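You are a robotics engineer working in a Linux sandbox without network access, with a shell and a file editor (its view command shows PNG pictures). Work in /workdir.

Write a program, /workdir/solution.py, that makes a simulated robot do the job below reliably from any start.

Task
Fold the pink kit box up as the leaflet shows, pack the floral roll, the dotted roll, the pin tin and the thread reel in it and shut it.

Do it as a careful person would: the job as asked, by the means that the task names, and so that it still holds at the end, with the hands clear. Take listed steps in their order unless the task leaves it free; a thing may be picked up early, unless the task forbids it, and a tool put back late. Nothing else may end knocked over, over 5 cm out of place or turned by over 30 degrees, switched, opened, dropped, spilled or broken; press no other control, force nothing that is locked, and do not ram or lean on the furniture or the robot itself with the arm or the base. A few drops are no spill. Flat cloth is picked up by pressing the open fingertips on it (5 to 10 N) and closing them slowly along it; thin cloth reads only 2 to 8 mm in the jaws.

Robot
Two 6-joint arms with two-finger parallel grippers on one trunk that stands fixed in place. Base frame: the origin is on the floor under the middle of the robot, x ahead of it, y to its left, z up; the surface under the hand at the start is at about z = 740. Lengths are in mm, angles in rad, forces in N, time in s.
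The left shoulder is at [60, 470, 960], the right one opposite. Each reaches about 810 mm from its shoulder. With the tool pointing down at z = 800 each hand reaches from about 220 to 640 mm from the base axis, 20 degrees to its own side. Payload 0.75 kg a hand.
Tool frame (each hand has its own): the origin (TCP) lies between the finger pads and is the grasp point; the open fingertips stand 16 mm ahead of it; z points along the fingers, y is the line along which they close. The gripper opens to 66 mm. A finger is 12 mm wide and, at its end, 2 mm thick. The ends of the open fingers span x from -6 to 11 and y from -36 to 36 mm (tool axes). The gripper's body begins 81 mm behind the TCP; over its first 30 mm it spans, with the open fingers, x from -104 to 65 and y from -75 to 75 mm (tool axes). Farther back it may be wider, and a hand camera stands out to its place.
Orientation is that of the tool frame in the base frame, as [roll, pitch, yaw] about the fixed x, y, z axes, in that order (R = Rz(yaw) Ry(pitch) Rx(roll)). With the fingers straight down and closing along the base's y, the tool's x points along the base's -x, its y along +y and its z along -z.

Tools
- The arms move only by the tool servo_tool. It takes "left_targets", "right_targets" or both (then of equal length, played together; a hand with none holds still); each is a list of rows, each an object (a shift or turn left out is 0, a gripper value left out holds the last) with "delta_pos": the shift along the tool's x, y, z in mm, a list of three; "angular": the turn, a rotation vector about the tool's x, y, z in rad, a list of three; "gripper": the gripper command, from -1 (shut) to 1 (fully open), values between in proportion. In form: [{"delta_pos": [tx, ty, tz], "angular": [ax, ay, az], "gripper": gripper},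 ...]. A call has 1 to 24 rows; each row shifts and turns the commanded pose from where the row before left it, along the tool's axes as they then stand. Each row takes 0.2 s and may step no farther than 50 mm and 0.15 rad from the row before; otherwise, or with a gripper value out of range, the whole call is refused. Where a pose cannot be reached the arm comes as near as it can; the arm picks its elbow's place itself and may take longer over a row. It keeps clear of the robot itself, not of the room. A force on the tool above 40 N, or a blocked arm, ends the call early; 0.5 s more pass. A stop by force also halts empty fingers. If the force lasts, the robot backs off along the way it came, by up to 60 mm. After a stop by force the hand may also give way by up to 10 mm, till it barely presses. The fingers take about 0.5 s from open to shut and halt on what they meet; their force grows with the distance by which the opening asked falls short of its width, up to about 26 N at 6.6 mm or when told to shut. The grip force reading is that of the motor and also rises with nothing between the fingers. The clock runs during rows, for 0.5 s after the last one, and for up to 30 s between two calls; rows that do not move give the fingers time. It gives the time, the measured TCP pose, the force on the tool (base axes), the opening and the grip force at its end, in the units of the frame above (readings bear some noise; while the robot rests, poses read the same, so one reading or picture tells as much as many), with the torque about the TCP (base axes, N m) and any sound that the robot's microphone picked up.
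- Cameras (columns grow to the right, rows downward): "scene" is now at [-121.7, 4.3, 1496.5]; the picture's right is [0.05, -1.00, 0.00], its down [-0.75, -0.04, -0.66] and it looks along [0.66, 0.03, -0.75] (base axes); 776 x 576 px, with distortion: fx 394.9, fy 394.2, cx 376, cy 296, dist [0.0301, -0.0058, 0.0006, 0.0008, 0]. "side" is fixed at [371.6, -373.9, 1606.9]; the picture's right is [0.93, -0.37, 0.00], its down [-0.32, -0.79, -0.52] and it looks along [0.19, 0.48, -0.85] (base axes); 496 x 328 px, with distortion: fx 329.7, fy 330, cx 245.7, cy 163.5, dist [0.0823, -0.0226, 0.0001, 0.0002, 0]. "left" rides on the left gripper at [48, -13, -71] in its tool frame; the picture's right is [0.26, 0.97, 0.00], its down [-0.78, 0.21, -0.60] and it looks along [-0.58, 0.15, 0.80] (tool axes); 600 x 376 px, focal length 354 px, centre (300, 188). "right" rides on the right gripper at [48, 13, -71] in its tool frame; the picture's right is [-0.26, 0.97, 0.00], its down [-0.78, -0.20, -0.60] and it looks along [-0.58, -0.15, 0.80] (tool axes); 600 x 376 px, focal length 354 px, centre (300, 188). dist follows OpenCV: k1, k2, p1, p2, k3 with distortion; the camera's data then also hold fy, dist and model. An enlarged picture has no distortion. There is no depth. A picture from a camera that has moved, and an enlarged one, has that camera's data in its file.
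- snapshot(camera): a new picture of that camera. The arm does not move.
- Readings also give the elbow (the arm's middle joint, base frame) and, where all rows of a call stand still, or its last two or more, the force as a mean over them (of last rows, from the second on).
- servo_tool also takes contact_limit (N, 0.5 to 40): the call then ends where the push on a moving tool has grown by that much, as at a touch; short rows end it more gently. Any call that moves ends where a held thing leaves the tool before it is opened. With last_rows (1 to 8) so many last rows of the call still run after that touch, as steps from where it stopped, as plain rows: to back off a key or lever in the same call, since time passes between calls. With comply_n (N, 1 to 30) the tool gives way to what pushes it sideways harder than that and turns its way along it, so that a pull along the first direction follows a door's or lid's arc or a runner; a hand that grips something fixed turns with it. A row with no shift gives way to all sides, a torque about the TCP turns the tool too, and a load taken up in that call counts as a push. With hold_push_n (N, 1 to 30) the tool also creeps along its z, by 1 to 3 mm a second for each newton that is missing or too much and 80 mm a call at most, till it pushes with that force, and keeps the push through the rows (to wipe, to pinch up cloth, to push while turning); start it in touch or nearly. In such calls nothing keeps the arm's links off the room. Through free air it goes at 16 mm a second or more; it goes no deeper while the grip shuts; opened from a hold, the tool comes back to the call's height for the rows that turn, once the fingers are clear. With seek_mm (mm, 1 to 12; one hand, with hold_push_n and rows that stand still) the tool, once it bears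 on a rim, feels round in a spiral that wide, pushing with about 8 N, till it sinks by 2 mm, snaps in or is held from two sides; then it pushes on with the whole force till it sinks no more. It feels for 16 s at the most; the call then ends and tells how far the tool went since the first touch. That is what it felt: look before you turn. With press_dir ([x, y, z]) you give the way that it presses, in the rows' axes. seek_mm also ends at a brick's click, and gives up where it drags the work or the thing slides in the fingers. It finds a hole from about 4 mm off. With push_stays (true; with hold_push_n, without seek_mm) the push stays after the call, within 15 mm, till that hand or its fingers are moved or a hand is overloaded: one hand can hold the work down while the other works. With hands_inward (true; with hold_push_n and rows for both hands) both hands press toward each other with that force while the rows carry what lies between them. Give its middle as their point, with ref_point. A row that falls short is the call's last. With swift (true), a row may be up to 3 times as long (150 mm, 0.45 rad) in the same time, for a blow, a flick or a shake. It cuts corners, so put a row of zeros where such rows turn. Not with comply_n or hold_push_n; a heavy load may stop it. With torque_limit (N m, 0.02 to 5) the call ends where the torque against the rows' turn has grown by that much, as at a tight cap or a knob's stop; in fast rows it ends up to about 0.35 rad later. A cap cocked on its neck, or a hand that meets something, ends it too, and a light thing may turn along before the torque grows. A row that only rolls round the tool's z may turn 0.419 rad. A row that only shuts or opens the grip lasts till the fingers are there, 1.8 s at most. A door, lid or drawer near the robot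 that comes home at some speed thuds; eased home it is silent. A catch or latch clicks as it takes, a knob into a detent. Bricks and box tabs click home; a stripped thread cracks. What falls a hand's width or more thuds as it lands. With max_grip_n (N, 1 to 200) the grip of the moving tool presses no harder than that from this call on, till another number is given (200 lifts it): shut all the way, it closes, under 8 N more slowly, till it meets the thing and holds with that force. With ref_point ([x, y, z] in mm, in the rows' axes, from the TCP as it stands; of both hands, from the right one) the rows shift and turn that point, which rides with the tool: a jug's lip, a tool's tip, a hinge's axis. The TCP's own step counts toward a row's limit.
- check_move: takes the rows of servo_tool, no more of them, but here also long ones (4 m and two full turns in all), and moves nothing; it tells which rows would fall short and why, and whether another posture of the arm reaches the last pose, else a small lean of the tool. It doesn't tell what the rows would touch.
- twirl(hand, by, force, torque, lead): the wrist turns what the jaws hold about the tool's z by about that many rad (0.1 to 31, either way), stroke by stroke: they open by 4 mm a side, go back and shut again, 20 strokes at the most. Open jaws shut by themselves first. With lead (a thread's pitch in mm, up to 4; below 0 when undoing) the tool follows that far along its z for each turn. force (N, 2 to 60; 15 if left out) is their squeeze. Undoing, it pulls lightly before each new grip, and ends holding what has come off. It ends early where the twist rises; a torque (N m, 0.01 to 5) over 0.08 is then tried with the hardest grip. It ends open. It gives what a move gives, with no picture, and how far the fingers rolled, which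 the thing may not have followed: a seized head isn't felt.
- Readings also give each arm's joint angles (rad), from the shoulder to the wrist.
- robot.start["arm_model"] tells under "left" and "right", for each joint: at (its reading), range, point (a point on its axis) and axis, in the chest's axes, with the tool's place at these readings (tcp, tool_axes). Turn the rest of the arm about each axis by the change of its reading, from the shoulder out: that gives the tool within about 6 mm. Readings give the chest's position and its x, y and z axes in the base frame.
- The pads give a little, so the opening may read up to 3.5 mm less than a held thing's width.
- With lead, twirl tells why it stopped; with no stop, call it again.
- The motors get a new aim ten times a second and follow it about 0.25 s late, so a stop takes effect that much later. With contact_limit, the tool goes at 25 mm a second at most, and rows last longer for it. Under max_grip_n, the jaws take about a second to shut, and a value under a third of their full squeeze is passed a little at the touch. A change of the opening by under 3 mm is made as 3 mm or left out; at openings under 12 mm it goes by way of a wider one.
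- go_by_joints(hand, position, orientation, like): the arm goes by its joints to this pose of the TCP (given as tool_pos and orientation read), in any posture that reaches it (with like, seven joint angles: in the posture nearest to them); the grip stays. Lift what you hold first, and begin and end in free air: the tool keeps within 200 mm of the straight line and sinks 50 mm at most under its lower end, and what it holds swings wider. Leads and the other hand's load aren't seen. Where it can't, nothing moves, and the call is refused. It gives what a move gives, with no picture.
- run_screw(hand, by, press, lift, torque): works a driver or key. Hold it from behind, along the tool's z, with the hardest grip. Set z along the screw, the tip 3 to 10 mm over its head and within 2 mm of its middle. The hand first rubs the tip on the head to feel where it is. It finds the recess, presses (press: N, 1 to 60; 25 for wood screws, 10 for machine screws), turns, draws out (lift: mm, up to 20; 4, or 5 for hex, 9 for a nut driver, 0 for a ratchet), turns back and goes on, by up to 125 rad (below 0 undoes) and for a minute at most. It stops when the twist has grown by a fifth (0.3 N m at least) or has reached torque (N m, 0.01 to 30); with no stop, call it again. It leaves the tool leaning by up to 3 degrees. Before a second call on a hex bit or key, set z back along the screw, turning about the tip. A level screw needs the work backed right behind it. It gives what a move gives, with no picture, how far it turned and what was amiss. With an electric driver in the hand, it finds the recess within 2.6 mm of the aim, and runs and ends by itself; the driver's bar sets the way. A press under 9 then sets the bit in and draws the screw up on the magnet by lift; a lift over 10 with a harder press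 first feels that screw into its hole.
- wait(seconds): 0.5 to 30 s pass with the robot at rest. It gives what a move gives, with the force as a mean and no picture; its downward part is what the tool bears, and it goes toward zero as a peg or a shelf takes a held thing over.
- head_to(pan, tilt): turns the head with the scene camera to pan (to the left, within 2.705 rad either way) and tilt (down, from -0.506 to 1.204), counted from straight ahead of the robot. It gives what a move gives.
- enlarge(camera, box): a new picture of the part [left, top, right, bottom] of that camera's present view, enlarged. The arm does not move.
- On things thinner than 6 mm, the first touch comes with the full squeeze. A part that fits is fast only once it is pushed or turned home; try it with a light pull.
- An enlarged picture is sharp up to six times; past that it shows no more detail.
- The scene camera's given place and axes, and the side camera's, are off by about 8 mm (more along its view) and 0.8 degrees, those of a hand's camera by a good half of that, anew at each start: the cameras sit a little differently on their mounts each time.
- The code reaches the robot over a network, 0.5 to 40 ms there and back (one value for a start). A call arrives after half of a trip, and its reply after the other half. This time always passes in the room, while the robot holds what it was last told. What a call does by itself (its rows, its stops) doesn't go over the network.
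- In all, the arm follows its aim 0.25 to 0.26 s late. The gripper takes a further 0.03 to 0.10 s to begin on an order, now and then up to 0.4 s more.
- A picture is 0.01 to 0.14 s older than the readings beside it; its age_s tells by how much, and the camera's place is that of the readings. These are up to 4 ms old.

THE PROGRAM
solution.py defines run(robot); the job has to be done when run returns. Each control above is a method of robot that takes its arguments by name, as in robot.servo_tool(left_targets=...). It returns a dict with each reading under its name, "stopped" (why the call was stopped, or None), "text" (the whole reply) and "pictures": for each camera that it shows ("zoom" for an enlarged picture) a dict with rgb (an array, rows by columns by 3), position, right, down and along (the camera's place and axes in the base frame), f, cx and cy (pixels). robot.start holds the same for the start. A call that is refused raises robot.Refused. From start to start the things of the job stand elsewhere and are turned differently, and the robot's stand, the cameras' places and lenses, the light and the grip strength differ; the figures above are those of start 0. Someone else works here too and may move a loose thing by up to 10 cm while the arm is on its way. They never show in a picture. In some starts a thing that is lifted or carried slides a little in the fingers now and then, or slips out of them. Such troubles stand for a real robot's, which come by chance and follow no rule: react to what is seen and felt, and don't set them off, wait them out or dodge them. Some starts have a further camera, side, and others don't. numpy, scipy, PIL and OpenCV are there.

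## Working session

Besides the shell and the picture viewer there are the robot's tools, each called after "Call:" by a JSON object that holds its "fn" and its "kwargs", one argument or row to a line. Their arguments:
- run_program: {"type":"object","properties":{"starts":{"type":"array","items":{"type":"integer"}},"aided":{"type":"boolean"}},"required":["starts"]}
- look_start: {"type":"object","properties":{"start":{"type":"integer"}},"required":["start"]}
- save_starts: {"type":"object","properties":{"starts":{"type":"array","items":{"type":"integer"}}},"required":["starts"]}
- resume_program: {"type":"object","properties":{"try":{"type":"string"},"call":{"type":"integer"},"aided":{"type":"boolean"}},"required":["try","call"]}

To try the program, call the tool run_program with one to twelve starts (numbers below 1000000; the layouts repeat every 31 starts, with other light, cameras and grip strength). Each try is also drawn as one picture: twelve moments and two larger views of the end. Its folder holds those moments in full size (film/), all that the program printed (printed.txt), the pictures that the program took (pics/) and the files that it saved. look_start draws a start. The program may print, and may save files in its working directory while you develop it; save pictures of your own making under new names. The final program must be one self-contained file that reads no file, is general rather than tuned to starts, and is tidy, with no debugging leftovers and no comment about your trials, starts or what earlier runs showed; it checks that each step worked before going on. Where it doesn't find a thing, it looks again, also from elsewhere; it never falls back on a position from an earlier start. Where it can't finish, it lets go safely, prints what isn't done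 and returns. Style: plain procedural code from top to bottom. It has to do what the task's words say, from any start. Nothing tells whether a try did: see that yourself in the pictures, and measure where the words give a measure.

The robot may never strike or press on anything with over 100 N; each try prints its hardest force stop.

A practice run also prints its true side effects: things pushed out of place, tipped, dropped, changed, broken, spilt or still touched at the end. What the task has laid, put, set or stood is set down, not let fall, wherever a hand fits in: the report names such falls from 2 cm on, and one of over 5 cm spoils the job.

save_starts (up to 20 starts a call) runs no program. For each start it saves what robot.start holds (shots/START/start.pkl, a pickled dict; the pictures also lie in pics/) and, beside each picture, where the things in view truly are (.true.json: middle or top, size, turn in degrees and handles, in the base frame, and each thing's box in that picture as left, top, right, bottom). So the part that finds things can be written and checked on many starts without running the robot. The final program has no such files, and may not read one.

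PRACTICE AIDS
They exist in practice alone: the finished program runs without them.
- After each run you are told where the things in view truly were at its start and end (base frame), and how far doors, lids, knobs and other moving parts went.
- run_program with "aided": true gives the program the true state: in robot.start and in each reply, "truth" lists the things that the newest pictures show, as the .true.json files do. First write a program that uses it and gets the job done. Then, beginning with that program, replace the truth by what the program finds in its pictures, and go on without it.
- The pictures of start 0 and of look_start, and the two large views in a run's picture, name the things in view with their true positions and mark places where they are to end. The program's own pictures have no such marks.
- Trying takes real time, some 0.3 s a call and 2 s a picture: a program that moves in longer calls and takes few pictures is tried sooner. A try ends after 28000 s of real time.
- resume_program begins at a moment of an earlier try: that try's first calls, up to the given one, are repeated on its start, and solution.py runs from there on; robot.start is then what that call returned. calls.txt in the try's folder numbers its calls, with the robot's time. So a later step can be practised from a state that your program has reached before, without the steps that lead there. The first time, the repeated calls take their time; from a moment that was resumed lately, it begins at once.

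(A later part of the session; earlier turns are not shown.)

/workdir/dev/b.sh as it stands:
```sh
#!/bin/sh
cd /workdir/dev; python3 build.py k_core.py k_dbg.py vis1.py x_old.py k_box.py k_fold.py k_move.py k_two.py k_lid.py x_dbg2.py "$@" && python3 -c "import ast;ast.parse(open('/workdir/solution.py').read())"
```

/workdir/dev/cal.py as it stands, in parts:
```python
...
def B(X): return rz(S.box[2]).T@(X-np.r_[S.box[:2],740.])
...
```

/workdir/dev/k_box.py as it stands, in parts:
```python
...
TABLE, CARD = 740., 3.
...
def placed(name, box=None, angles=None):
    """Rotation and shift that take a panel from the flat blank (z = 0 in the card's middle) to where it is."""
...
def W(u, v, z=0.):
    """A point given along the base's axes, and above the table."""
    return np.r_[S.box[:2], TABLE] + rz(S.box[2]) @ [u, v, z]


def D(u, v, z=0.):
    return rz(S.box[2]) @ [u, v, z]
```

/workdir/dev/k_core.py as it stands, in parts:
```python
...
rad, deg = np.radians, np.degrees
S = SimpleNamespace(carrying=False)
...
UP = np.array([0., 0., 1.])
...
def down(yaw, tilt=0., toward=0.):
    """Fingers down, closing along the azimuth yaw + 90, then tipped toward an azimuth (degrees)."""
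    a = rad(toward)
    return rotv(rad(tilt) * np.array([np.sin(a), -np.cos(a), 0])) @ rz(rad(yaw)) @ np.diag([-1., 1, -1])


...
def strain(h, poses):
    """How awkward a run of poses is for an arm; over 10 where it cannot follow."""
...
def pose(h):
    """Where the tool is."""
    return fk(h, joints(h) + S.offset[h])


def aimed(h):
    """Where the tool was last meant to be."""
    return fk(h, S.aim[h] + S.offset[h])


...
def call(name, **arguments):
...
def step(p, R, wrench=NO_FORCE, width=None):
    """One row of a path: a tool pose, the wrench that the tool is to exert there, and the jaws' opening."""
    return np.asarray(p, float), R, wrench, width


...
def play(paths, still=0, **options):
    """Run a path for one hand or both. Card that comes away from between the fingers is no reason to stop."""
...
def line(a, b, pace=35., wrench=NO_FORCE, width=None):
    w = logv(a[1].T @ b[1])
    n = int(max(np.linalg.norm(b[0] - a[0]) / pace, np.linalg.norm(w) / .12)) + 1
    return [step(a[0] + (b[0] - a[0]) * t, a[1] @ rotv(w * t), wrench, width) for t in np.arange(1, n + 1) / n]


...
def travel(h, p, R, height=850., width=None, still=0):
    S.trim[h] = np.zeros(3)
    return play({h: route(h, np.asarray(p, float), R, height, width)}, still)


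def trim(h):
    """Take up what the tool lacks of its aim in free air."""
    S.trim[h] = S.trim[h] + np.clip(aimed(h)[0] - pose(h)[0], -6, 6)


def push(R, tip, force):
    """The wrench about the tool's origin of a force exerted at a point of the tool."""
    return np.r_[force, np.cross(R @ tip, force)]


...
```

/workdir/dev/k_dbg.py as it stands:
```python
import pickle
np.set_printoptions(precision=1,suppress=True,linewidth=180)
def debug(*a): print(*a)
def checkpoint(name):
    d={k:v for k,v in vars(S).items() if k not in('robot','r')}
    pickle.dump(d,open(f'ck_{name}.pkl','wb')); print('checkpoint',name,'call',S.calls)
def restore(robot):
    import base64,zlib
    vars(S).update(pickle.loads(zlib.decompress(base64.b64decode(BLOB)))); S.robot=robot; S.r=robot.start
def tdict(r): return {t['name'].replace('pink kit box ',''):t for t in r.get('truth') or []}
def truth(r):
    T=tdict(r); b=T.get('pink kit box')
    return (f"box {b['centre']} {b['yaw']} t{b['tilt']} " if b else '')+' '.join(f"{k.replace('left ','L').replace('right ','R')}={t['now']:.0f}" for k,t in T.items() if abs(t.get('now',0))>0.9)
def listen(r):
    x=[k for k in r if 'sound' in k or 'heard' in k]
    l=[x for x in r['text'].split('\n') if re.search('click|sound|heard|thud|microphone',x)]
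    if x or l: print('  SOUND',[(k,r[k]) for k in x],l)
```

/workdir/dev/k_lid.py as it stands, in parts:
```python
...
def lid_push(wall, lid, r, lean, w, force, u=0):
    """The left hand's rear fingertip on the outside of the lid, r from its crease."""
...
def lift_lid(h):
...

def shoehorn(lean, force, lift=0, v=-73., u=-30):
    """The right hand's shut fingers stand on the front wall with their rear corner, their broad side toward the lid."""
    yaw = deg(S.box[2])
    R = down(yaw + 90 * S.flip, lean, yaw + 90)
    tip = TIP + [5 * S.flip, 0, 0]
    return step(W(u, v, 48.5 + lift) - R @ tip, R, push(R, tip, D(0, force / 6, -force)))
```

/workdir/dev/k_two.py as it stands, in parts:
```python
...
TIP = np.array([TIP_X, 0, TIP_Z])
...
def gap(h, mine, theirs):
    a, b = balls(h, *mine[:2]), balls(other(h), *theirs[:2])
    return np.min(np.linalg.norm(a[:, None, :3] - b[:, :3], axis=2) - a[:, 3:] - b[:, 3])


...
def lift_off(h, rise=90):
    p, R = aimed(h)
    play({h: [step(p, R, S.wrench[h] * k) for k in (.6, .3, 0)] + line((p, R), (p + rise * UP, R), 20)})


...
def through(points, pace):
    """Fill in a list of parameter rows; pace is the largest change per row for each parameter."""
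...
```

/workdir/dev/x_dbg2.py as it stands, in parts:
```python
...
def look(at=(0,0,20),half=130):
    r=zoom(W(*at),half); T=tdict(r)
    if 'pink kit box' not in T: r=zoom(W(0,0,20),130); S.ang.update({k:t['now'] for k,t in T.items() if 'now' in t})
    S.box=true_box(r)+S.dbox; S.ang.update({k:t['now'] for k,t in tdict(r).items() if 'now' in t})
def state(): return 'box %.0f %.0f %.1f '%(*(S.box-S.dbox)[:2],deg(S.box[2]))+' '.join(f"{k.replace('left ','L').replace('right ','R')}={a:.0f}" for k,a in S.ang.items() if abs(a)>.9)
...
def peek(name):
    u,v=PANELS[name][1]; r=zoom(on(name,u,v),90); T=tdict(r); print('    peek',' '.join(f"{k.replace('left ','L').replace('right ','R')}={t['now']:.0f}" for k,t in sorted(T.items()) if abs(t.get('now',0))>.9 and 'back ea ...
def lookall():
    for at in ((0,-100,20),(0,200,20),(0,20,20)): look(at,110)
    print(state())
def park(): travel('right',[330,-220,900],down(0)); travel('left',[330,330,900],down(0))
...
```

Call:
{"fn": "resume_program", "kwargs": {
  "try": "runs/051_start23",
  "call": 361,
  "aided": true
}}

```text
start 23: the program crashed; ended at 781 s after 11 calls; force stops 1, the hardest at 43 N; side effects: kit box roll is still touched; kit box lid is still touched; kit box flap is still touched; picture: runs/052_start23/film.png
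truly, at the start (base frame, mm): pink kit box middle [433.0, 218.0, 741.0], turned -5.0 degrees; floral roll middle [382.0, -68.0, 754.0], turned -16.0 degrees; pink kit box inside top [433.0, 220.0, 743.0], turned -5.0 degrees; dotted roll middle [484.0, -190.0, 754.0], turned 75.0 degrees; pin tin middle [279.0, -169.0, 750.0], turned -100.0 degrees; thread reel middle [299.0, -107.0, 757.0], turned 174.0 degrees; pink kit box left front ear middle [301.0, 127.0, 741.0], turned to -0.0 degrees (shut 90.0, open 0.0); pink kit box inner wall middle [421.0, 68.0, 741.0], turned to 0.0 degrees (shut 90.0, open 0.0); pink kit box left side middle [309.0, 228.0, 741.0], turned to 0.0 degrees (shut 90.0, open 0.0); pink kit box wall top middle [423.0, 94.0, 741.0], turned to -0.0 degrees (shut 90.0, open 0.0); pink kit box front wall middle [425.0, 119.0, 741.0], turned to -0.0 degrees (shut 90.0, open 0.0); pink kit box left back ear middle [317.0, 327.0, 741.0], turned to 0.0 degrees (shut 90.0, open 0.0); pink kit box right front ear middle [548.0, 107.0, 741.0], turned to -0.0 degrees (shut 90.0, open 0.0); pink kit box back wall middle [440.0, 317.0, 741.0], turned to -0.0 degrees (shut 90.0, open 0.0)
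truly, at the end (base frame, mm): pink kit box middle [395.0, 52.0, 741.0], turned -2.0 degrees; floral roll middle [452.0, 56.0, 757.0], turned -1.0 degrees; pink kit box inside top [396.0, 54.0, 743.0], turned -2.0 degrees; dotted roll middle [336.0, 60.0, 757.0], turned 178.0 degrees; pin tin middle [394.0, 31.0, 753.0], turned -2.0 degrees; thread reel middle [394.0, 96.0, 760.0], turned 168.0 degrees; pink kit box wall top middle [393.0, -20.0, 787.0], turned to 88.3 degrees (shut 90.0, open 0.0); pink kit box lid middle [396.0, 73.0, 823.0], turned to 66.2 degrees (shut 90.0, open 0.0); pink kit box front wall middle [393.0, -24.0, 764.0], turned to 90.2 degrees (shut 90.0, open 0.0); pink kit box lid flap middle [394.0, -2.0, 848.0], turned to 70.1 degrees (shut 90.0, open 0.0); pink kit box right lid wing middle [489.0, 59.0, 810.0], turned to 102.9 degrees (shut 90.0, open 0.0); pink kit box left lid wing middle [303.0, 65.0, 810.0], turned to 102.5 degrees (shut 90.0, open 0.0); pink kit box left side middle [294.0, 56.0, 764.0], turned to 89.1 degrees (shut 90.0, open 0.0); pink kit box back wall middle [398.0, 132.0, 764.0], turned to 82.8 degrees (shut 90.0, open 0.0); pink kit box right side middle [496.0, 49.0, 764.0], turned to 91.1 degrees (shut 90.0, open 0.0); pink kit box left back ear middle [322.0, 129.0, 764.0], turned to 89.0 degrees (shut 90.0, open 0.0)
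truly, parts that move: pink kit box left front ear turns from 90 (shut) to 0 (open) degrees: -0 at the start, -0 to 89.9 on the way, 89.9 at the end; pink kit box inner wall turns from 90 (shut) to 0 (open) degrees: 0 at the start, 0 to 98.9 on the way, 90.8 at the end; pink kit box left side turns from 90 (shut) to 0 (open) degrees: 0 at the start, 0 to 89.1 on the way, 89.1 at the end; pink kit box wall top turns from 90 (shut) to 0 (open) degrees: -0 at the start, -0 to 88.3 on the way, 88.3 at the end; pink kit box front wall turns from 90 (shut) to 0 (open) degrees: -0 at the start, -0 to 90.2 on the way, 90.2 at the end; pink kit box left back ear turns from 90 (shut) to 0 (open) degrees: 0 at the start, 0 to 93.8 on the way, 89 at the end; pink kit box right front ear turns from 90 (shut) to 0 (open) degrees: -0 at the start, -0 to -0 on the way, -0 at the end; pink kit box back wall turns from 90 (shut) to 0 (open) degrees: -0 at the start, -0 to 90.7 on the way, 82.8 at the end
box 380 64 1.9 Lside=89 Lback ear=93 Lfront ear=90 front wall=90 back wall=91 wall top=80 inner wall=99 Llid wing=102 Rside=91 lid=47 Rback ear=95 Rlid wing=103 lid flap=43
1 2.1241275825184163 0.5271279742559678 13.052933892174138 14.417295293695176 68.96257346567103
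-1 2.190499344898474 0.5271279742559678 46.39212878380499 42.25467816351855 73.0173755757648
    peek back wall=91 front wall=89 inner wall=98 Llid wing=102 Lside=89 lid=47 lid flap=43 Rlid wing=103 Rside=91 wall top=82 [380.0, 64.0, 741.0]
checkpoint horn call 369
    peek back wall=91 front wall=89 inner wall=96 Llid wing=102 Lside=89 lid=63 lid flap=43 Rlid wing=103 Rside=91 wall top=83 [380.0, 64.0, 741.0]
STOP stopped in row 9 (left hand): the force on the tool passed its limit at 43 N (the readings are from after the stop); the commanded pose is now the measured one
Traceback (most recent call last):
  File "solution.py", line 964, in run
    play({h:[L(x) for x in np.linspace(63,72,8)],r:[shoehorn(x,16) for x in np.linspace(50,20,8)]},1); peek('lid flap'); print(B(pose(r)[0]+pose(r)[1]@TIP))
    ~~~~^^^^^^^^^^^^^^^^^^^^^^^^^^^^^^^^^^^^^^^^^^^^^^^^^^^^^^^^^^^^^^^^^^^^^^^^^^^^^^^^^^^^^^^^^^^^^
  File "solution.py", line 235, in play
    raise Stopped(why)
<run_path>.Stopped: stopped in row 9 (left hand): the force on the tool passed its limit at 43 N (the readings are from after the stop); the commanded pose is now the measured one
```

```bash
cd /workdir/dev; python3 - <<'E'
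s=open('k_lid.py').read()
s=s[:s.index("def shoehorn")]+'''def front_finger(v, z, force=(0, 0), u=-15):
    """The right hand lies low in front of the box, its shut fingers pointing at it; their upper edge ends at v, z."""
    yaw = deg(S.box[2])
    R, tip = down(yaw + 180 * S.turned, 58, yaw + 90), TIP + [0, 2.5 - 5 * S.turned, 0]
    return step(W(u, v, z) - R @ tip, R, push(R, tip, D(0, *force)), 0)


def corner_grip(lid, r, lean=None, w=None, force=4., u=15):
    """The left hand's front fingertip on the lid, r from its crease, and its rear one behind the back wall."""
    F, t = placed('lid', np.zeros(3), {'back wall': 90, 'lid': lid})
    _, v, z = t + F @ [0, 121.4 + r, -CARD / 2] - TABLE * UP
    if lean is None:
        lean, w = deg(np.arctan2(z - 36, 78 - v)), np.hypot(z - 36, 78 - v)
    yaw = deg(S.box[2])
    R, tip = down(yaw, lean, yaw - 90), TIP - [0, w / 2 + 1, 0]
    return step(W(u, v, z) - R @ tip, R, push(R, tip, force * D(*F[:, 2])), w)
'''
open('k_lid.py','w').write(s)
E
cat > e35.py <<'E'
def run(robot):
    restore(robot); h='left'; r='right'
    for S.turned in (1,0): print(strain(r,[front_finger(-62,z) for z in (50,120)]), gap(r,front_finger(-62,110),corner_grip(62,52)), gap(r,front_finger(-62,55),corner_grip(80,52)), gap(r,front_finger(-62,52),lid_push(90,45,90,40,0,2)))
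    travel(r,*front_finger(-58,60)[:2],width=0,still=1); trim(r)
    play({r:[front_finger(-58,54)]+[front_finger(-58,51,(0,-f)) for f in (0,7,14,22)]},1)
    lift_lid(h); lookall(); checkpoint('lifted')
    a,b=S.ang['back wall'],S.ang['lid']
    way=through([(a-6,b,185,52,65,0),(a-6,b,122,52,65,0),(a+10,b,122,52,65,2),(55,5,122,52,40,2),(75,12,122,48,0,2),(90,20,120,45,0,2),(90,45,90,35,0,2)],[5,5,15,5,10])
    path=[lid_push(*x,u=15) for x in way]
    corner=[corner_grip(*x) for x in through([(45,88,35,0),(62,52,22,0),(62,52,22,66),(62,52,35,66)],[4,8,5,15])]+[corner_grip(62,52)]
    print(strain(h,path+corner),min(gap(h,x,aimed('right')) for x in path+corner))
    travel(h,*path[0][:2],height=900,width=65,still=1); trim(h)
    play({h:path[:14]},1); peek('lid')
    play({h:path[14:]},1); peek('lid')
    play({h:corner},1); peek('lid'); look((0,-30,30),130); print(state()); checkpoint('half')
    way=[(-58,51,(0,-10)),(-58,51),(-75,58),(-100,62),(-110,80),(-105,115),(-85,125),(-70,116)]
    play({r:[front_finger(*x) for x in way]},1); trim(r); peek('lid flap')
    for (v,z,f,lid) in ((-64,105,1,62),(-62,90,4,66),(-61,75,6,72),(-61,63,6,76),(-62,56,6,79)):
        play({r:line(aimed(r),front_finger(v,z)[:2],5,front_finger(v,z,(f,0))[2]),h:[corner_grip(lid,52)]},1); peek('lid flap'); print(B(pose(r)[0]+pose(r)[1]@TIP))
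    checkpoint('entered')
    play({h:[corner_grip(81,52,force=6)]})
    play({r:[front_finger(*x) for x in ((-66,56),(-80,60),(-110,75))]}); peek('lid flap')
    for lid,f in ((85,8),(88,10),(90,14),(90,20)):
        play({h:[corner_grip(lid,52,force=f)]},2); print(lid,f,S.r['left_force']); peek('lid flap')
    checkpoint('shut')
    call('wait',seconds=10)
    lift_off(h); peek('lid flap'); park(); call('wait',seconds=10); lookall()
E
./b.sh e35.py ck_packed.pkl
```

```text
(no output)
```

Call:
{"fn": "resume_program", "kwargs": {
  "try": "runs/051_start23",
  "call": 342,
  "aided": true
}}

```text
start 23: the program crashed; ended at 750 s after 14 calls; force stops 1, the hardest at 49 N; side effects: kit box roll is still touched; picture: runs/053_start23/film.png
truly, at the start (base frame, mm): pink kit box middle [433.0, 218.0, 741.0], turned -5.0 degrees; floral roll middle [382.0, -68.0, 754.0], turned -16.0 degrees; pink kit box inside top [433.0, 220.0, 743.0], turned -5.0 degrees; dotted roll middle [484.0, -190.0, 754.0], turned 75.0 degrees; pin tin middle [279.0, -169.0, 750.0], turned -100.0 degrees; thread reel middle [299.0, -107.0, 757.0], turned 174.0 degrees; pink kit box left front ear middle [301.0, 127.0, 741.0], turned to -0.0 degrees (shut 90.0, open 0.0); pink kit box inner wall middle [421.0, 68.0, 741.0], turned to 0.0 degrees (shut 90.0, open 0.0); pink kit box left side middle [309.0, 228.0, 741.0], turned to 0.0 degrees (shut 90.0, open 0.0); pink kit box wall top middle [423.0, 94.0, 741.0], turned to -0.0 degrees (shut 90.0, open 0.0); pink kit box front wall middle [425.0, 119.0, 741.0], turned to -0.0 degrees (shut 90.0, open 0.0); pink kit box left back ear middle [317.0, 327.0, 741.0], turned to 0.0 degrees (shut 90.0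, open 0.0); pink kit box right front ear middle [548.0, 107.0, 741.0], turned to -0.0 degrees (shut 90.0, open 0.0); pink kit box back wall middle [440.0, 317.0, 741.0], turned to -0.0 degrees (shut 90.0, open 0.0)
truly, at the end (base frame, mm): pink kit box middle [377.0, 66.0, 742.0], turned 3.0 degrees; floral roll middle [433.0, 75.0, 757.0], turned 3.0 degrees; pink kit box inside top [377.0, 68.0, 743.0], turned 3.0 degrees; dotted roll middle [318.0, 69.0, 757.0], turned -176.0 degrees; pin tin middle [378.0, 45.0, 753.0], turned 3.0 degrees; thread reel middle [373.0, 109.0, 760.0], turned 173.0 degrees; pink kit box wall top middle [381.0, -7.0, 786.0], turned to 95.1 degrees (shut 90.0, open 0.0); pink kit box front wall middle [381.0, -10.0, 764.0], turned to 89.4 degrees (shut 90.0, open 0.0); pink kit box inner wall middle [381.0, -3.0, 764.0], turned to 84.0 degrees (shut 90.0, open 0.0); pink kit box left front ear middle [308.0, -11.0, 764.0], turned to 89.6 degrees (shut 90.0, open 0.0); pink kit box lid flap middle [362.0, 318.0, 835.0], turned to 55.0 degrees (shut 90.0, open 0.0); pink kit box lid middle [366.0, 250.0, 788.0], turned to -0.2 degrees (shut 90.0, open 0.0); pink kit box left side middle [275.0, 61.0, 764.0], turned to 89.8 degrees (shut 90.0, open 0.0); pink kit box right side middle [478.0, 72.0, 764.0], turned to 91.1 degrees (shut 90.0, open 0.0); pink kit box right lid wing middle [459.0, 251.0, 805.0], turned to 103.0 degrees (shut 90.0, open 0.0); pink kit box left back ear middle [297.0, 134.0, 764.0], turned to 93.0 degrees (shut 90.0, open 0.0)
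truly, parts that move: pink kit box left front ear turns from 90 (shut) to 0 (open) degrees: -0 at the start, -0 to 89.6 on the way, 89.6 at the end; pink kit box inner wall turns from 90 (shut) to 0 (open) degrees: 0 at the start, 0 to 98.9 on the way, 84 at the end; pink kit box left side turns from 90 (shut) to 0 (open) degrees: 0 at the start, 0 to 89.8 on the way, 89.8 at the end; pink kit box wall top turns from 90 (shut) to 0 (open) degrees: -0 at the start, -0 to 95.1 on the way, 95.1 at the end; pink kit box front wall turns from 90 (shut) to 0 (open) degrees: -0 at the start, -0 to 89.5 on the way, 89.4 at the end; pink kit box left back ear turns from 90 (shut) to 0 (open) degrees: 0 at the start, 0 to 93 on the way, 93 at the end; pink kit box right front ear turns from 90 (shut) to 0 (open) degrees: -0 at the start, -0 to -0 on the way, -0 at the end; pink kit box back wall turns from 90 (shut) to 0 (open) degrees: -0 at the start, -0 to -0 on the way, 0 at the end
2.5888225056142544 121.35297126908674 107.96937829790181 89.84351979096559
0.7705893188001511 120.36125356086507 106.803554929624 89.12325670593331
flap strain 0.9515193438876606 (-20, 0, -1) 123.57734110976867
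1.7
    peek front wall=90 inner wall=84 Llid wing=103 Lside=90 lid=13 lid flap=56 Rlid wing=103 Rside=91 wall top=95 [377.0, 67.0, 742.0]
box 377 67 2.8 Lside=90 Lback ear=93 Lfront ear=90 front wall=89 wall top=95 inner wall=84 Llid wing=103 Rside=91 Rback ear=95 Rlid wing=103 lid flap=55
checkpoint lifted call 355
1.1973731733513022 84.01521078418044
STOP stopped in row 19 (left hand): the force on the tool passed its limit at 49 N (the readings are from after the stop); the commanded pose is now the measured one
Traceback (most recent call last):
  File "solution.py", line 971, in run
    travel(h,*path[0][:2],height=900,width=65,still=1); trim(h)
    ~~~~~~^^^^^^^^^^^^^^^^^^^^^^^^^^^^^^^^^^^^^^^^^^^^
  File "solution.py", line 277, in travel
    return play({h: route(h, np.asarray(p, float), R, height, width)}, still)
  File "solution.py", line 235, in play
    raise Stopped(why)
<run_path>.Stopped: stopped in row 19 (left hand): the force on the tool passed its limit at 49 N (the readings are from after the stop); the commanded pose is now the measured one
```

```bash
cd /workdir/dev; cp ../runs/053_start23/ck_lifted.pkl .; python3 - <<'E'
s=open('e35.py').read().split('\n')
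s=s[:2]+["    S.ang['back wall']=23"]+s[6:]
open('e36.py','w').write('\n'.join(s))
E
head -5 e36.py; ./b.sh e36.py ck_lifted.pkl
```

```text
def run(robot):
    restore(robot); h='left'; r='right'
    S.ang['back wall']=23
    a,b=S.ang['back wall'],S.ang['lid']
    way=through([(a-6,b,185,52,65,0),(a-6,b,122,52,65,0),(a+10,b,122,52,65,2),(55,5,122,52,40,2),(75,12,122,48,0,2),(90,20,120,45,0,2),(90,45,90,35,0,2)],[5,5,15,5,10])
```

Call:
{"fn": "resume_program", "kwargs": {
  "try": "runs/053_start23",
  "call": 355,
  "aided": true
}}

```text
start 23: the program crashed; ended at 759 s after 7 calls; force stops 1, the hardest at 40 N; side effects: kit box lid is still touched; kit box flap is still touched; kit box front is still touched; picture: runs/054_start23/film.png
truly, at the start (base frame, mm): pink kit box middle [433.0, 218.0, 741.0], turned -5.0 degrees; floral roll middle [382.0, -68.0, 754.0], turned -16.0 degrees; pink kit box inside top [433.0, 220.0, 743.0], turned -5.0 degrees; dotted roll middle [484.0, -190.0, 754.0], turned 75.0 degrees; pin tin middle [279.0, -169.0, 750.0], turned -100.0 degrees; thread reel middle [299.0, -107.0, 757.0], turned 174.0 degrees; pink kit box left front ear middle [301.0, 127.0, 741.0], turned to -0.0 degrees (shut 90.0, open 0.0); pink kit box inner wall middle [421.0, 68.0, 741.0], turned to 0.0 degrees (shut 90.0, open 0.0); pink kit box left side middle [309.0, 228.0, 741.0], turned to 0.0 degrees (shut 90.0, open 0.0); pink kit box wall top middle [423.0, 94.0, 741.0], turned to -0.0 degrees (shut 90.0, open 0.0); pink kit box front wall middle [425.0, 119.0, 741.0], turned to -0.0 degrees (shut 90.0, open 0.0); pink kit box left back ear middle [317.0, 327.0, 741.0], turned to 0.0 degrees (shut 90.0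, open 0.0); pink kit box right front ear middle [548.0, 107.0, 741.0], turned to -0.0 degrees (shut 90.0, open 0.0); pink kit box back wall middle [440.0, 317.0, 741.0], turned to -0.0 degrees (shut 90.0, open 0.0)
truly, at the end (base frame, mm): pink kit box middle [387.0, -23.0, 741.0], turned 2.0 degrees; floral roll middle [444.0, -38.0, 757.0], turned 2.0 degrees; pink kit box inside top [387.0, -21.0, 743.0], turned 2.0 degrees; dotted roll middle [327.0, -43.0, 757.0], turned -177.0 degrees; pin tin middle [390.0, -62.0, 753.0], turned 2.0 degrees; thread reel middle [389.0, 2.0, 760.0], turned 102.0 degrees; pink kit box lid flap middle [383.0, 84.0, 942.0], turned to -30.6 degrees (shut 90.0, open 0.0); pink kit box inner wall middle [389.0, -92.0, 764.0], turned to 86.0 degrees (shut 90.0, open 0.0); pink kit box wall top middle [390.0, -96.0, 786.0], turned to 93.1 degrees (shut 90.0, open 0.0); pink kit box lid middle [383.0, 63.0, 857.0], turned to -8.3 degrees (shut 90.0, open 0.0); pink kit box back wall middle [384.0, 53.0, 764.0], turned to 90.4 degrees (shut 90.0, open 0.0); pink kit box front wall middle [390.0, -99.0, 764.0], turned to 90.5 degrees (shut 90.0, open 0.0); pink kit box left side middle [285.0, -27.0, 764.0], turned to 89.8 degrees (shut 90.0, open 0.0); pink kit box left back ear middle [308.0, 45.0, 764.0], turned to 93.7 degrees (shut 90.0, open 0.0); pink kit box right lid wing middle [477.0, 51.0, 863.0], turned to 103.0 degrees (shut 90.0, open 0.0); pink kit box right back ear middle [460.0, 51.0, 763.0], turned to 95.5 degrees (shut 90.0, open 0.0)
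truly, parts that move: pink kit box left front ear turns from 90 (shut) to 0 (open) degrees: -0 at the start, -0 to 89.6 on the way, 89.6 at the end; pink kit box inner wall turns from 90 (shut) to 0 (open) degrees: 0 at the start, 0 to 98.9 on the way, 86 at the end; pink kit box left side turns from 90 (shut) to 0 (open) degrees: 0 at the start, 0 to 89.8 on the way, 89.8 at the end; pink kit box wall top turns from 90 (shut) to 0 (open) degrees: -0 at the start, -0 to 95.1 on the way, 93.1 at the end; pink kit box front wall turns from 90 (shut) to 0 (open) degrees: -0 at the start, -0 to 90.5 on the way, 90.5 at the end; pink kit box left back ear turns from 90 (shut) to 0 (open) degrees: 0 at the start, 0 to 94.6 on the way, 93.7 at the end; pink kit box right front ear turns from 90 (shut) to 0 (open) degrees: -0 at the start, -0 to -0 on the way, -0 at the end; pink kit box back wall turns from 90 (shut) to 0 (open) degrees: -0 at the start, -0 to 90.4 on the way, 90.4 at the end
0.9398359472018305 84.01521078418044
    peek front wall=89 inner wall=84 Llid wing=103 Lside=90 lid=6 lid flap=55 Rlid wing=103 Rside=91 wall top=95 [377.0, 67.0, 742.0]
STOP stopped in row 9 (left hand): the held thing left the tool; the commanded pose is now the measured one
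STOP stopped in row 8 (left hand): the force on the tool passed its limit at 40 N (the readings are from after the stop); the commanded pose is now the measured one
Traceback (most recent call last):
  File "solution.py", line 970, in run
    play({h:path[14:]},1); peek('lid')
    ~~~~^^^^^^^^^^^^^^^^^
  File "solution.py", line 241, in play
    return play(rest, still, **options)
  File "solution.py", line 235, in play
    raise Stopped(why)
<run_path>.Stopped: stopped in row 8 (left hand): the force on the tool passed its limit at 40 N (the readings are from after the stop); the commanded pose is now the measured one
```

```bash
cd /workdir/dev; python3 - <<'E'
s=open('e36.py').read()
s=s.replace("(a-6,b,122,52,65,0),(a+10,b,122,52,65,2),(55,5,122,52,40,2),(75,12,122,48,0,2),(90,20,120,45,0,2),(90,45,90,35,0,2)]","(a-6,b,125,52,65,0),(a+10,b,125,52,65,2),(75,12,125,52,65,2),(90,20,125,52,65,2),(90,45,120,52,65,2),(90,46,56,52,65,3),(90,46,56,44,65,3)]")
s=s.replace("[(45,88,35,0),(62,52,22,0),(62,52,22,66),(62,52,35,66)]","[(46,118,38,65),(52,80,30,65),(60,52,23,65),(60,52,36,65)]").replace("corner_grip(62,52)","corner_grip(60,52)").replace("(-64,105,1,62)","(-64,105,1,60)")
s=s.replace("(-85,125),(-70,116)","(-85,130),(-70,120)").replace("(-110,80),(-105,115)","(-112,80),(-108,120)")
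open('e36.py','w').write(s)
E
./b.sh e36.py ck_lifted.pkl
```

```text
(no output)
```

Call:
{"fn": "resume_program", "kwargs": {
  "try": "runs/053_start23",
  "call": 355,
  "aided": true
}}

```text
start 23: the program ran to its end; ended at 808 s after 40 calls; force stops 0; side effects: none; picture: runs/055_start23/film.png
truly, at the start (base frame, mm): pink kit box middle [433.0, 218.0, 741.0], turned -5.0 degrees; floral roll middle [382.0, -68.0, 754.0], turned -16.0 degrees; pink kit box inside top [433.0, 220.0, 743.0], turned -5.0 degrees; dotted roll middle [484.0, -190.0, 754.0], turned 75.0 degrees; pin tin middle [279.0, -169.0, 750.0], turned -100.0 degrees; thread reel middle [299.0, -107.0, 757.0], turned 174.0 degrees; pink kit box left front ear middle [301.0, 127.0, 741.0], turned to -0.0 degrees (shut 90.0, open 0.0); pink kit box inner wall middle [421.0, 68.0, 741.0], turned to 0.0 degrees (shut 90.0, open 0.0); pink kit box left side middle [309.0, 228.0, 741.0], turned to 0.0 degrees (shut 90.0, open 0.0); pink kit box wall top middle [423.0, 94.0, 741.0], turned to -0.0 degrees (shut 90.0, open 0.0); pink kit box front wall middle [425.0, 119.0, 741.0], turned to -0.0 degrees (shut 90.0, open 0.0); pink kit box left back ear middle [317.0, 327.0, 741.0], turned to 0.0 degrees (shut 90.0, open 0.0); pink kit box right front ear middle [548.0, 107.0, 741.0], turned to -0.0 degrees (shut 90.0, open 0.0); pink kit box back wall middle [440.0, 317.0, 741.0], turned to -0.0 degrees (shut 90.0, open 0.0)
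truly, at the end (base frame, mm): pink kit box middle [380.0, 34.0, 742.0], turned 2.0 degrees; floral roll middle [437.0, 41.0, 757.0], turned 2.0 degrees; pink kit box inside top [380.0, 36.0, 743.0], turned 2.0 degrees; dotted roll middle [322.0, 39.0, 757.0], turned -178.0 degrees; pin tin middle [381.0, 13.0, 753.0], turned 1.0 degrees; thread reel middle [378.0, 78.0, 760.0], turned 172.0 degrees; pink kit box wall top middle [383.0, -39.0, 786.0], turned to 94.9 degrees (shut 90.0, open 0.0); pink kit box lid middle [378.0, 119.0, 846.0], turned to 53.3 degrees (shut 90.0, open 0.0); pink kit box left front ear middle [310.0, -41.0, 764.0], turned to 89.6 degrees (shut 90.0, open 0.0); pink kit box front wall middle [383.0, -42.0, 764.0], turned to 89.4 degrees (shut 90.0, open 0.0); pink kit box inner wall middle [382.0, -35.0, 764.0], turned to 84.1 degrees (shut 90.0, open 0.0); pink kit box left lid wing middle [285.0, 100.0, 844.0], turned to 102.4 degrees (shut 90.0, open 0.0); pink kit box lid flap middle [379.0, 90.0, 930.0], turned to 19.1 degrees (shut 90.0, open 0.0); pink kit box back wall middle [378.0, 125.0, 759.0], turned to 52.2 degrees (shut 90.0, open 0.0); pink kit box left back ear middle [302.0, 106.0, 764.0], turned to 88.6 degrees (shut 90.0, open 0.0); pink kit box right lid wing middle [472.0, 105.0, 844.0], turned to 102.8 degrees (shut 90.0, open 0.0)
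truly, parts that move: pink kit box left front ear turns from 90 (shut) to 0 (open) degrees: -0 at the start, -0 to 89.6 on the way, 89.6 at the end; pink kit box inner wall turns from 90 (shut) to 0 (open) degrees: 0 at the start, 0 to 84.1 on the way, 84.1 at the end; pink kit box left side turns from 90 (shut) to 0 (open) degrees: 0 at the start, 0 to 89.8 on the way, 89.8 at the end; pink kit box wall top turns from 90 (shut) to 0 (open) degrees: -0 at the start, -0 to 95.1 on the way, 94.9 at the end; pink kit box front wall turns from 90 (shut) to 0 (open) degrees: -0 at the start, -0 to 89.4 on the way, 89.4 at the end; pink kit box left back ear turns from 90 (shut) to 0 (open) degrees: 0 at the start, 0 to 94.6 on the way, 88.6 at the end; pink kit box right front ear turns from 90 (shut) to 0 (open) degrees: -0 at the start, -0 to -0 on the way, -0 at the end; pink kit box back wall turns from 90 (shut) to 0 (open) degrees: -0 at the start, -0 to 90.8 on the way, 52.2 at the end
=90 lid=6 lid flap=55 Rlid wing=103 Rside=91 wall top=95 [377.0, 67.0, 742.0]
    peek back wall=91 front wall=89 inner wall=84 Llid wing=102 Lside=90 lid=49 lid flap=55 Rlid wing=103 wall top=95 [377.0, 66.0, 741.0]
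    peek back wall=91 front wall=89 inner wall=84 Llid wing=102 lid=64 lid flap=55 Rlid wing=103 wall top=95 [377.0, 66.0, 741.0]
box 377 66 2.9 Lside=90 Lback ear=94 Lfront ear=90 front wall=89 back wall=91 wall top=95 inner wall=84 Llid wing=103 Rside=91 lid=64 Rback ear=95 Rlid wing=103 lid flap=55
checkpoint half call 363
    peek back wall=91 front wall=89 inner wall=84 lid=62 lid flap=55 Rlid wing=103 Rside=91 wall top=95 [377.0, 64.0, 742.0]
    peek back wall=90 front wall=89 inner wall=84 lid=64 lid flap=60 Rlid wing=103 Rside=91 wall top=95 [377.0, 64.0, 742.0]
[-15.3 -65.4 105.7]
    peek back wall=91 front wall=89 inner wall=84 Llid wing=102 lid=71 lid flap=56 Rlid wing=103 wall top=95 [377.0, 64.0, 742.0]
[-20.7 -56.7  93.6]
    peek back wall=91 front wall=89 inner wall=84 Llid wing=102 lid=76 lid flap=56 Rlid wing=103 wall top=95 [377.0, 64.0, 742.0]
[-23.9 -51.6  83. ]
    peek back wall=91 front wall=89 inner wall=84 Llid wing=102 lid=81 lid flap=56 Rlid wing=103 wall top=95 [377.0, 64.0, 742.0]
[-22.7 -51.3  69.9]
    peek back wall=91 front wall=89 inner wall=84 Llid wing=102 lid=84 lid flap=49 Rlid wing=103 wall top=95 [377.0, 64.0, 742.0]
[-24.1 -51.7  63.3]
checkpoint entered call 375
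    peek back wall=91 front wall=89 inner wall=84 lid=86 lid flap=34 Rlid wing=103 Rside=91 wall top=95 [378.0, 62.0, 741.0]
85 8 [-3.8, 3.2, 13.7]
    peek back wall=91 front wall=89 inner wall=84 lid=86 lid flap=33 Rlid wing=103 Rside=91 wall top=95 [378.0, 62.0, 741.0]
88 10 [-6.8, 6.5, 19.2]
    peek back wall=91 front wall=89 inner wall=84 lid=86 lid flap=26 Rlid wing=103 Rside=91 wall top=95 [378.0, 62.0, 741.0]
90 14 [-6.5, 5.9, 23.7]
    peek back wall=91 front wall=89 inner wall=84 lid=87 lid flap=22 Rlid wing=103 Rside=91 wall top=95 [378.0, 62.0, 741.0]
90 20 [-2.8, 2.1, 29.0]
    peek back wall=91 front wall=89 inner wall=84 lid=87 lid flap=14 Rlid wing=103 Rside=91 wall top=95 [378.0, 62.0, 741.0]
checkpoint shut call 386
    peek back wall=59 front wall=89 inner wall=84 Llid wing=102 Lside=90 lid=58 lid flap=19 Rlid wing=103 wall top=95 [380.0, 34.0, 742.0]
box 380 34 1.5 Lside=90 Lback ear=89 Lfront ear=90 front wall=89 back wall=52 wall top=95 inner wall=84 Llid wing=102 Rside=91 lid=53 Rback ear=95 Rlid wing=103 lid flap=19
```

```bash
cd /workdir/dev; cp ../runs/055_start23/ck_half.pkl .; cat > e37.py <<'E'
def run(robot):
    restore(robot); h='left'; r='right'
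    way=[(-58,51,(0,-10)),(-58,51),(-75,58),(-100,62),(-114,80),(-112,115),(-92,122),(-80,116)]
    play({r:[front_finger(*x) for x in way]},1); trim(r); peek('lid flap')
    for (v,z,f) in ((-80,105,(0,0)),(-79,94,(.5,-1)),(-70,80,(3,-1)),(-63,68,(6,-1)),(-62,56,(7,-1))):
        play({r:line(aimed(r),front_finger(v,z)[:2],4,front_finger(v,z,f)[2])},1); peek('lid flap'); print(B(pose(r)[0]+pose(r)[1]@TIP))
    checkpoint('entered')
    play({h:[corner_grip(x,52,force=f) for x,f in ((65,0),(70,0),(74,3),(77,6),(79,8))]},1); peek('lid flap')
    play({r:[front_finger(*x) for x in ((-62,56,(3,0)),(-66,56),(-80,60),(-110,75))]}); peek('lid flap')
    for lid,f in ((85,8),(88,10),(90,14),(90,20)):
        play({h:[corner_grip(lid,52,force=f)]},2); print(lid,f,S.r['left_force']); peek('lid flap')
    checkpoint('shut')
    call('wait',seconds=10)
    play({h:[corner_grip(90,52,10,65,f) for f in (12,6,0)]},1); peek('lid flap')
    lift_off(h); peek('lid flap'); park(); call('wait',seconds=10); lookall()
E
./b.sh e37.py ck_half.pkl
```

```text
(no output)
```

Call:
{"fn": "resume_program", "kwargs": {
  "try": "runs/055_start23",
  "call": 363,
  "aided": true
}}

```text
start 23: the program ran to its end; ended at 810 s after 35 calls; force stops 0; side effects: none; picture: runs/056_start23/film.png
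truly, at the start (base frame, mm): pink kit box middle [433.0, 218.0, 741.0], turned -5.0 degrees; floral roll middle [382.0, -68.0, 754.0], turned -16.0 degrees; pink kit box inside top [433.0, 220.0, 743.0], turned -5.0 degrees; dotted roll middle [484.0, -190.0, 754.0], turned 75.0 degrees; pin tin middle [279.0, -169.0, 750.0], turned -100.0 degrees; thread reel middle [299.0, -107.0, 757.0], turned 174.0 degrees; pink kit box left front ear middle [301.0, 127.0, 741.0], turned to -0.0 degrees (shut 90.0, open 0.0); pink kit box inner wall middle [421.0, 68.0, 741.0], turned to 0.0 degrees (shut 90.0, open 0.0); pink kit box left side middle [309.0, 228.0, 741.0], turned to 0.0 degrees (shut 90.0, open 0.0); pink kit box wall top middle [423.0, 94.0, 741.0], turned to -0.0 degrees (shut 90.0, open 0.0); pink kit box front wall middle [425.0, 119.0, 741.0], turned to -0.0 degrees (shut 90.0, open 0.0); pink kit box left back ear middle [317.0, 327.0, 741.0], turned to 0.0 degrees (shut 90.0, open 0.0); pink kit box right front ear middle [548.0, 107.0, 741.0], turned to -0.0 degrees (shut 90.0, open 0.0); pink kit box back wall middle [440.0, 317.0, 741.0], turned to -0.0 degrees (shut 90.0, open 0.0)
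truly, at the end (base frame, mm): pink kit box middle [380.0, 53.0, 742.0], turned 0.0 degrees; floral roll middle [437.0, 58.0, 757.0], turned 0.0 degrees; pink kit box inside top [380.0, 55.0, 743.0], turned 0.0 degrees; dotted roll middle [322.0, 60.0, 757.0], turned -180.0 degrees; pin tin middle [380.0, 32.0, 753.0], turned 0.0 degrees; thread reel middle [379.0, 97.0, 760.0], turned 170.0 degrees; pink kit box lid middle [380.0, 136.0, 845.0], turned to 55.1 degrees (shut 90.0, open 0.0); pink kit box left lid wing middle [287.0, 119.0, 843.0], turned to 102.4 degrees (shut 90.0, open 0.0); pink kit box lid flap middle [380.0, 105.0, 929.0], turned to 13.9 degrees (shut 90.0, open 0.0); pink kit box wall top middle [381.0, -21.0, 786.0], turned to 94.9 degrees (shut 90.0, open 0.0); pink kit box back wall middle [380.0, 143.0, 759.0], turned to 52.2 degrees (shut 90.0, open 0.0); pink kit box left front ear middle [308.0, -21.0, 764.0], turned to 89.6 degrees (shut 90.0, open 0.0); pink kit box front wall middle [381.0, -24.0, 764.0], turned to 89.4 degrees (shut 90.0, open 0.0); pink kit box left back ear middle [304.0, 127.0, 764.0], turned to 88.3 degrees (shut 90.0, open 0.0); pink kit box inner wall middle [381.0, -17.0, 764.0], turned to 84.2 degrees (shut 90.0, open 0.0); pink kit box right lid wing middle [473.0, 119.0, 843.0], turned to 102.8 degrees (shut 90.0, open 0.0)
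truly, parts that move: pink kit box left front ear turns from 90 (shut) to 0 (open) degrees: -0 at the start, -0 to 89.6 on the way, 89.6 at the end; pink kit box inner wall turns from 90 (shut) to 0 (open) degrees: 0 at the start, 0 to 84.2 on the way, 84.2 at the end; pink kit box left side turns from 90 (shut) to 0 (open) degrees: 0 at the start, 0 to 89.8 on the way, 89.8 at the end; pink kit box wall top turns from 90 (shut) to 0 (open) degrees: -0 at the start, -0 to 95.1 on the way, 94.9 at the end; pink kit box front wall turns from 90 (shut) to 0 (open) degrees: -0 at the start, -0 to 89.4 on the way, 89.4 at the end; pink kit box left back ear turns from 90 (shut) to 0 (open) degrees: 0 at the start, 0 to 94.4 on the way, 88.3 at the end; pink kit box right front ear turns from 90 (shut) to 0 (open) degrees: -0 at the start, -0 to -0 on the way, -0 at the end; pink kit box back wall turns from 90 (shut) to 0 (open) degrees: -0 at the start, -0 to 90.7 on the way, 52.2 at the end
    peek back wall=91 front wall=89 inner wall=84 lid=62 lid flap=55 Rlid wing=103 Rside=91 wall top=95 [377.0, 64.0, 742.0]
    peek back wall=91 front wall=89 inner wall=84 lid=62 lid flap=55 Rlid wing=103 Rside=91 wall top=95 [377.0, 64.0, 742.0]
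[-14.  -81.1 102.3]
    peek back wall=91 front wall=89 inner wall=84 lid=64 lid flap=61 Rlid wing=103 Rside=91 wall top=95 [377.0, 64.0, 742.0]
[-14.2 -81.4  91.8]
    peek back wall=90 front wall=89 inner wall=84 lid=67 lid flap=84 Rlid wing=103 Rside=91 wall top=95 [376.0, 65.0, 742.0]
[-15.2 -70.8  80.1]
    peek back wall=89 front wall=89 inner wall=84 Llid wing=102 lid=66 lid flap=103 Rlid wing=103 wall top=95 [376.0, 65.0, 742.0]
[-18.4 -59.8  68.9]
    peek back wall=89 front wall=89 inner wall=84 Llid wing=102 lid=66 lid flap=98 Rlid wing=103 wall top=95 [376.0, 65.0, 742.0]
[-20.2 -56.   60. ]
checkpoint entered call 375
    peek back wall=91 front wall=89 inner wall=84 Llid wing=102 lid=65 lid flap=102 Rlid wing=103 wall top=95 [381.0, 62.0, 741.0]
    peek back wall=87 front wall=89 inner wall=84 lid=88 lid flap=40 Rlid wing=103 Rside=91 wall top=95 [380.0, 63.0, 742.0]
85 8 [-1.7, 2.0, 11.7]
    peek back wall=90 front wall=89 inner wall=84 lid=86 lid flap=34 Rlid wing=103 Rside=91 wall top=95 [380.0, 63.0, 741.0]
88 10 [-2.4, 3.0, 15.9]
    peek back wall=90 front wall=89 inner wall=84 lid=86 lid flap=30 Rlid wing=103 Rside=91 wall top=95 [380.0, 63.0, 741.0]
90 14 [-3.2, 1.6, 20.3]
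    peek back wall=90 front wall=89 inner wall=84 lid=87 lid flap=24 Rlid wing=103 Rside=91 wall top=95 [380.0, 63.0, 741.0]
90 20 [-1.9, 3.9, 23.3]
    peek back wall=89 front wall=89 inner wall=84 lid=90 Rlid wing=103 Rside=91 wall top=95 [380.0, 63.0, 741.0]
checkpoint shut call 387
    peek back wall=90 front wall=89 inner wall=84 lid=88 lid flap=2 Rlid wing=103 Rside=91 wall top=95 [380.0, 62.0, 741.0]
    peek back wall=64 front wall=89 inner wall=84 Llid wing=102 lid=60 lid flap=14 Rlid wing=103 wall top=95 [380.0, 53.0, 742.0]
box 380 53 -0.1 Lside=90 Lback ear=88 Lfront ear=90 front wall=89 back wall=52 wall top=95 inner wall=84 Llid wing=102 Rside=91 lid=55 Rback ear=90 Rlid wing=103 lid flap=14
```

```bash
cd /workdir/dev; sed -i 's/def front_finger(v, z, force=(0, 0), u=-15):/def front_finger(v, z, force=(0, 0), lean=58, u=-5):/; s/S.turned, 58, yaw + 90/S.turned, lean, yaw + 90/' k_lid.py; sed -i 's/force=4., u=15/force=3., u=15/' k_lid.py; cat > e37.py <<'E'
def run(robot):
    restore(robot); h='left'; r='right'
    way=[(-58,51,(0,-10),58,-15),(-58,51,(0,0),58,-15),(-75,58),(-100,62),(-114,80,(0,0),50),(-112,110,(0,0),40),(-92,118,(0,0),32),(-81,112,(0,0),28)]
    print(strain(r,[front_finger(-62,52,lean=28),front_finger(-80,112,lean=28)]),gap(r,front_finger(-62,52,lean=28),corner_grip(78,52)))
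    play({r:[front_finger(*x) for x in way]},1); trim(r); play({h:[corner_grip(64,52)]},1); peek('lid flap')
    for (v,z,f) in ((-81,88,(.5,-1)),(-72,72,(3,-1)),(-64,60,(4,-1)),(-63,53,(5,0))):
        play({r:line(aimed(r),front_finger(v,z,lean=28)[:2],4,front_finger(v,z,f,28)[2])},1); peek('lid flap'); print(B(pose(r)[0]+pose(r)[1]@TIP))
    checkpoint('entered')
    for x,f in ((70,6),(74,10),(78,12)):
        play({h:[corner_grip(x,52,force=f)]},2); peek('lid flap'); print(B(pose(r)[0]+pose(r)[1]@TIP))
    play({r:[front_finger(*x,28) for x in ((-63,53,(2,0)),(-68,54,(0,0)),(-82,60,(0,0)),(-110,75,(0,0)))]}); peek('lid flap')
    for lid,f in ((85,10),(90,14),(90,20)):
        play({h:[corner_grip(lid,52,force=f)]},2); print(lid,f,S.r['left_force']); peek('lid flap')
    checkpoint('shut')
    call('wait',seconds=10)
    play({h:[corner_grip(90,52,10,65,f) for f in (12,6,0)]},1); peek('lid flap')
    lift_off(h); peek('lid flap'); park(); call('wait',seconds=10); lookall()
E
./b.sh e37.py ck_half.pkl
```

```text
(no output)
```

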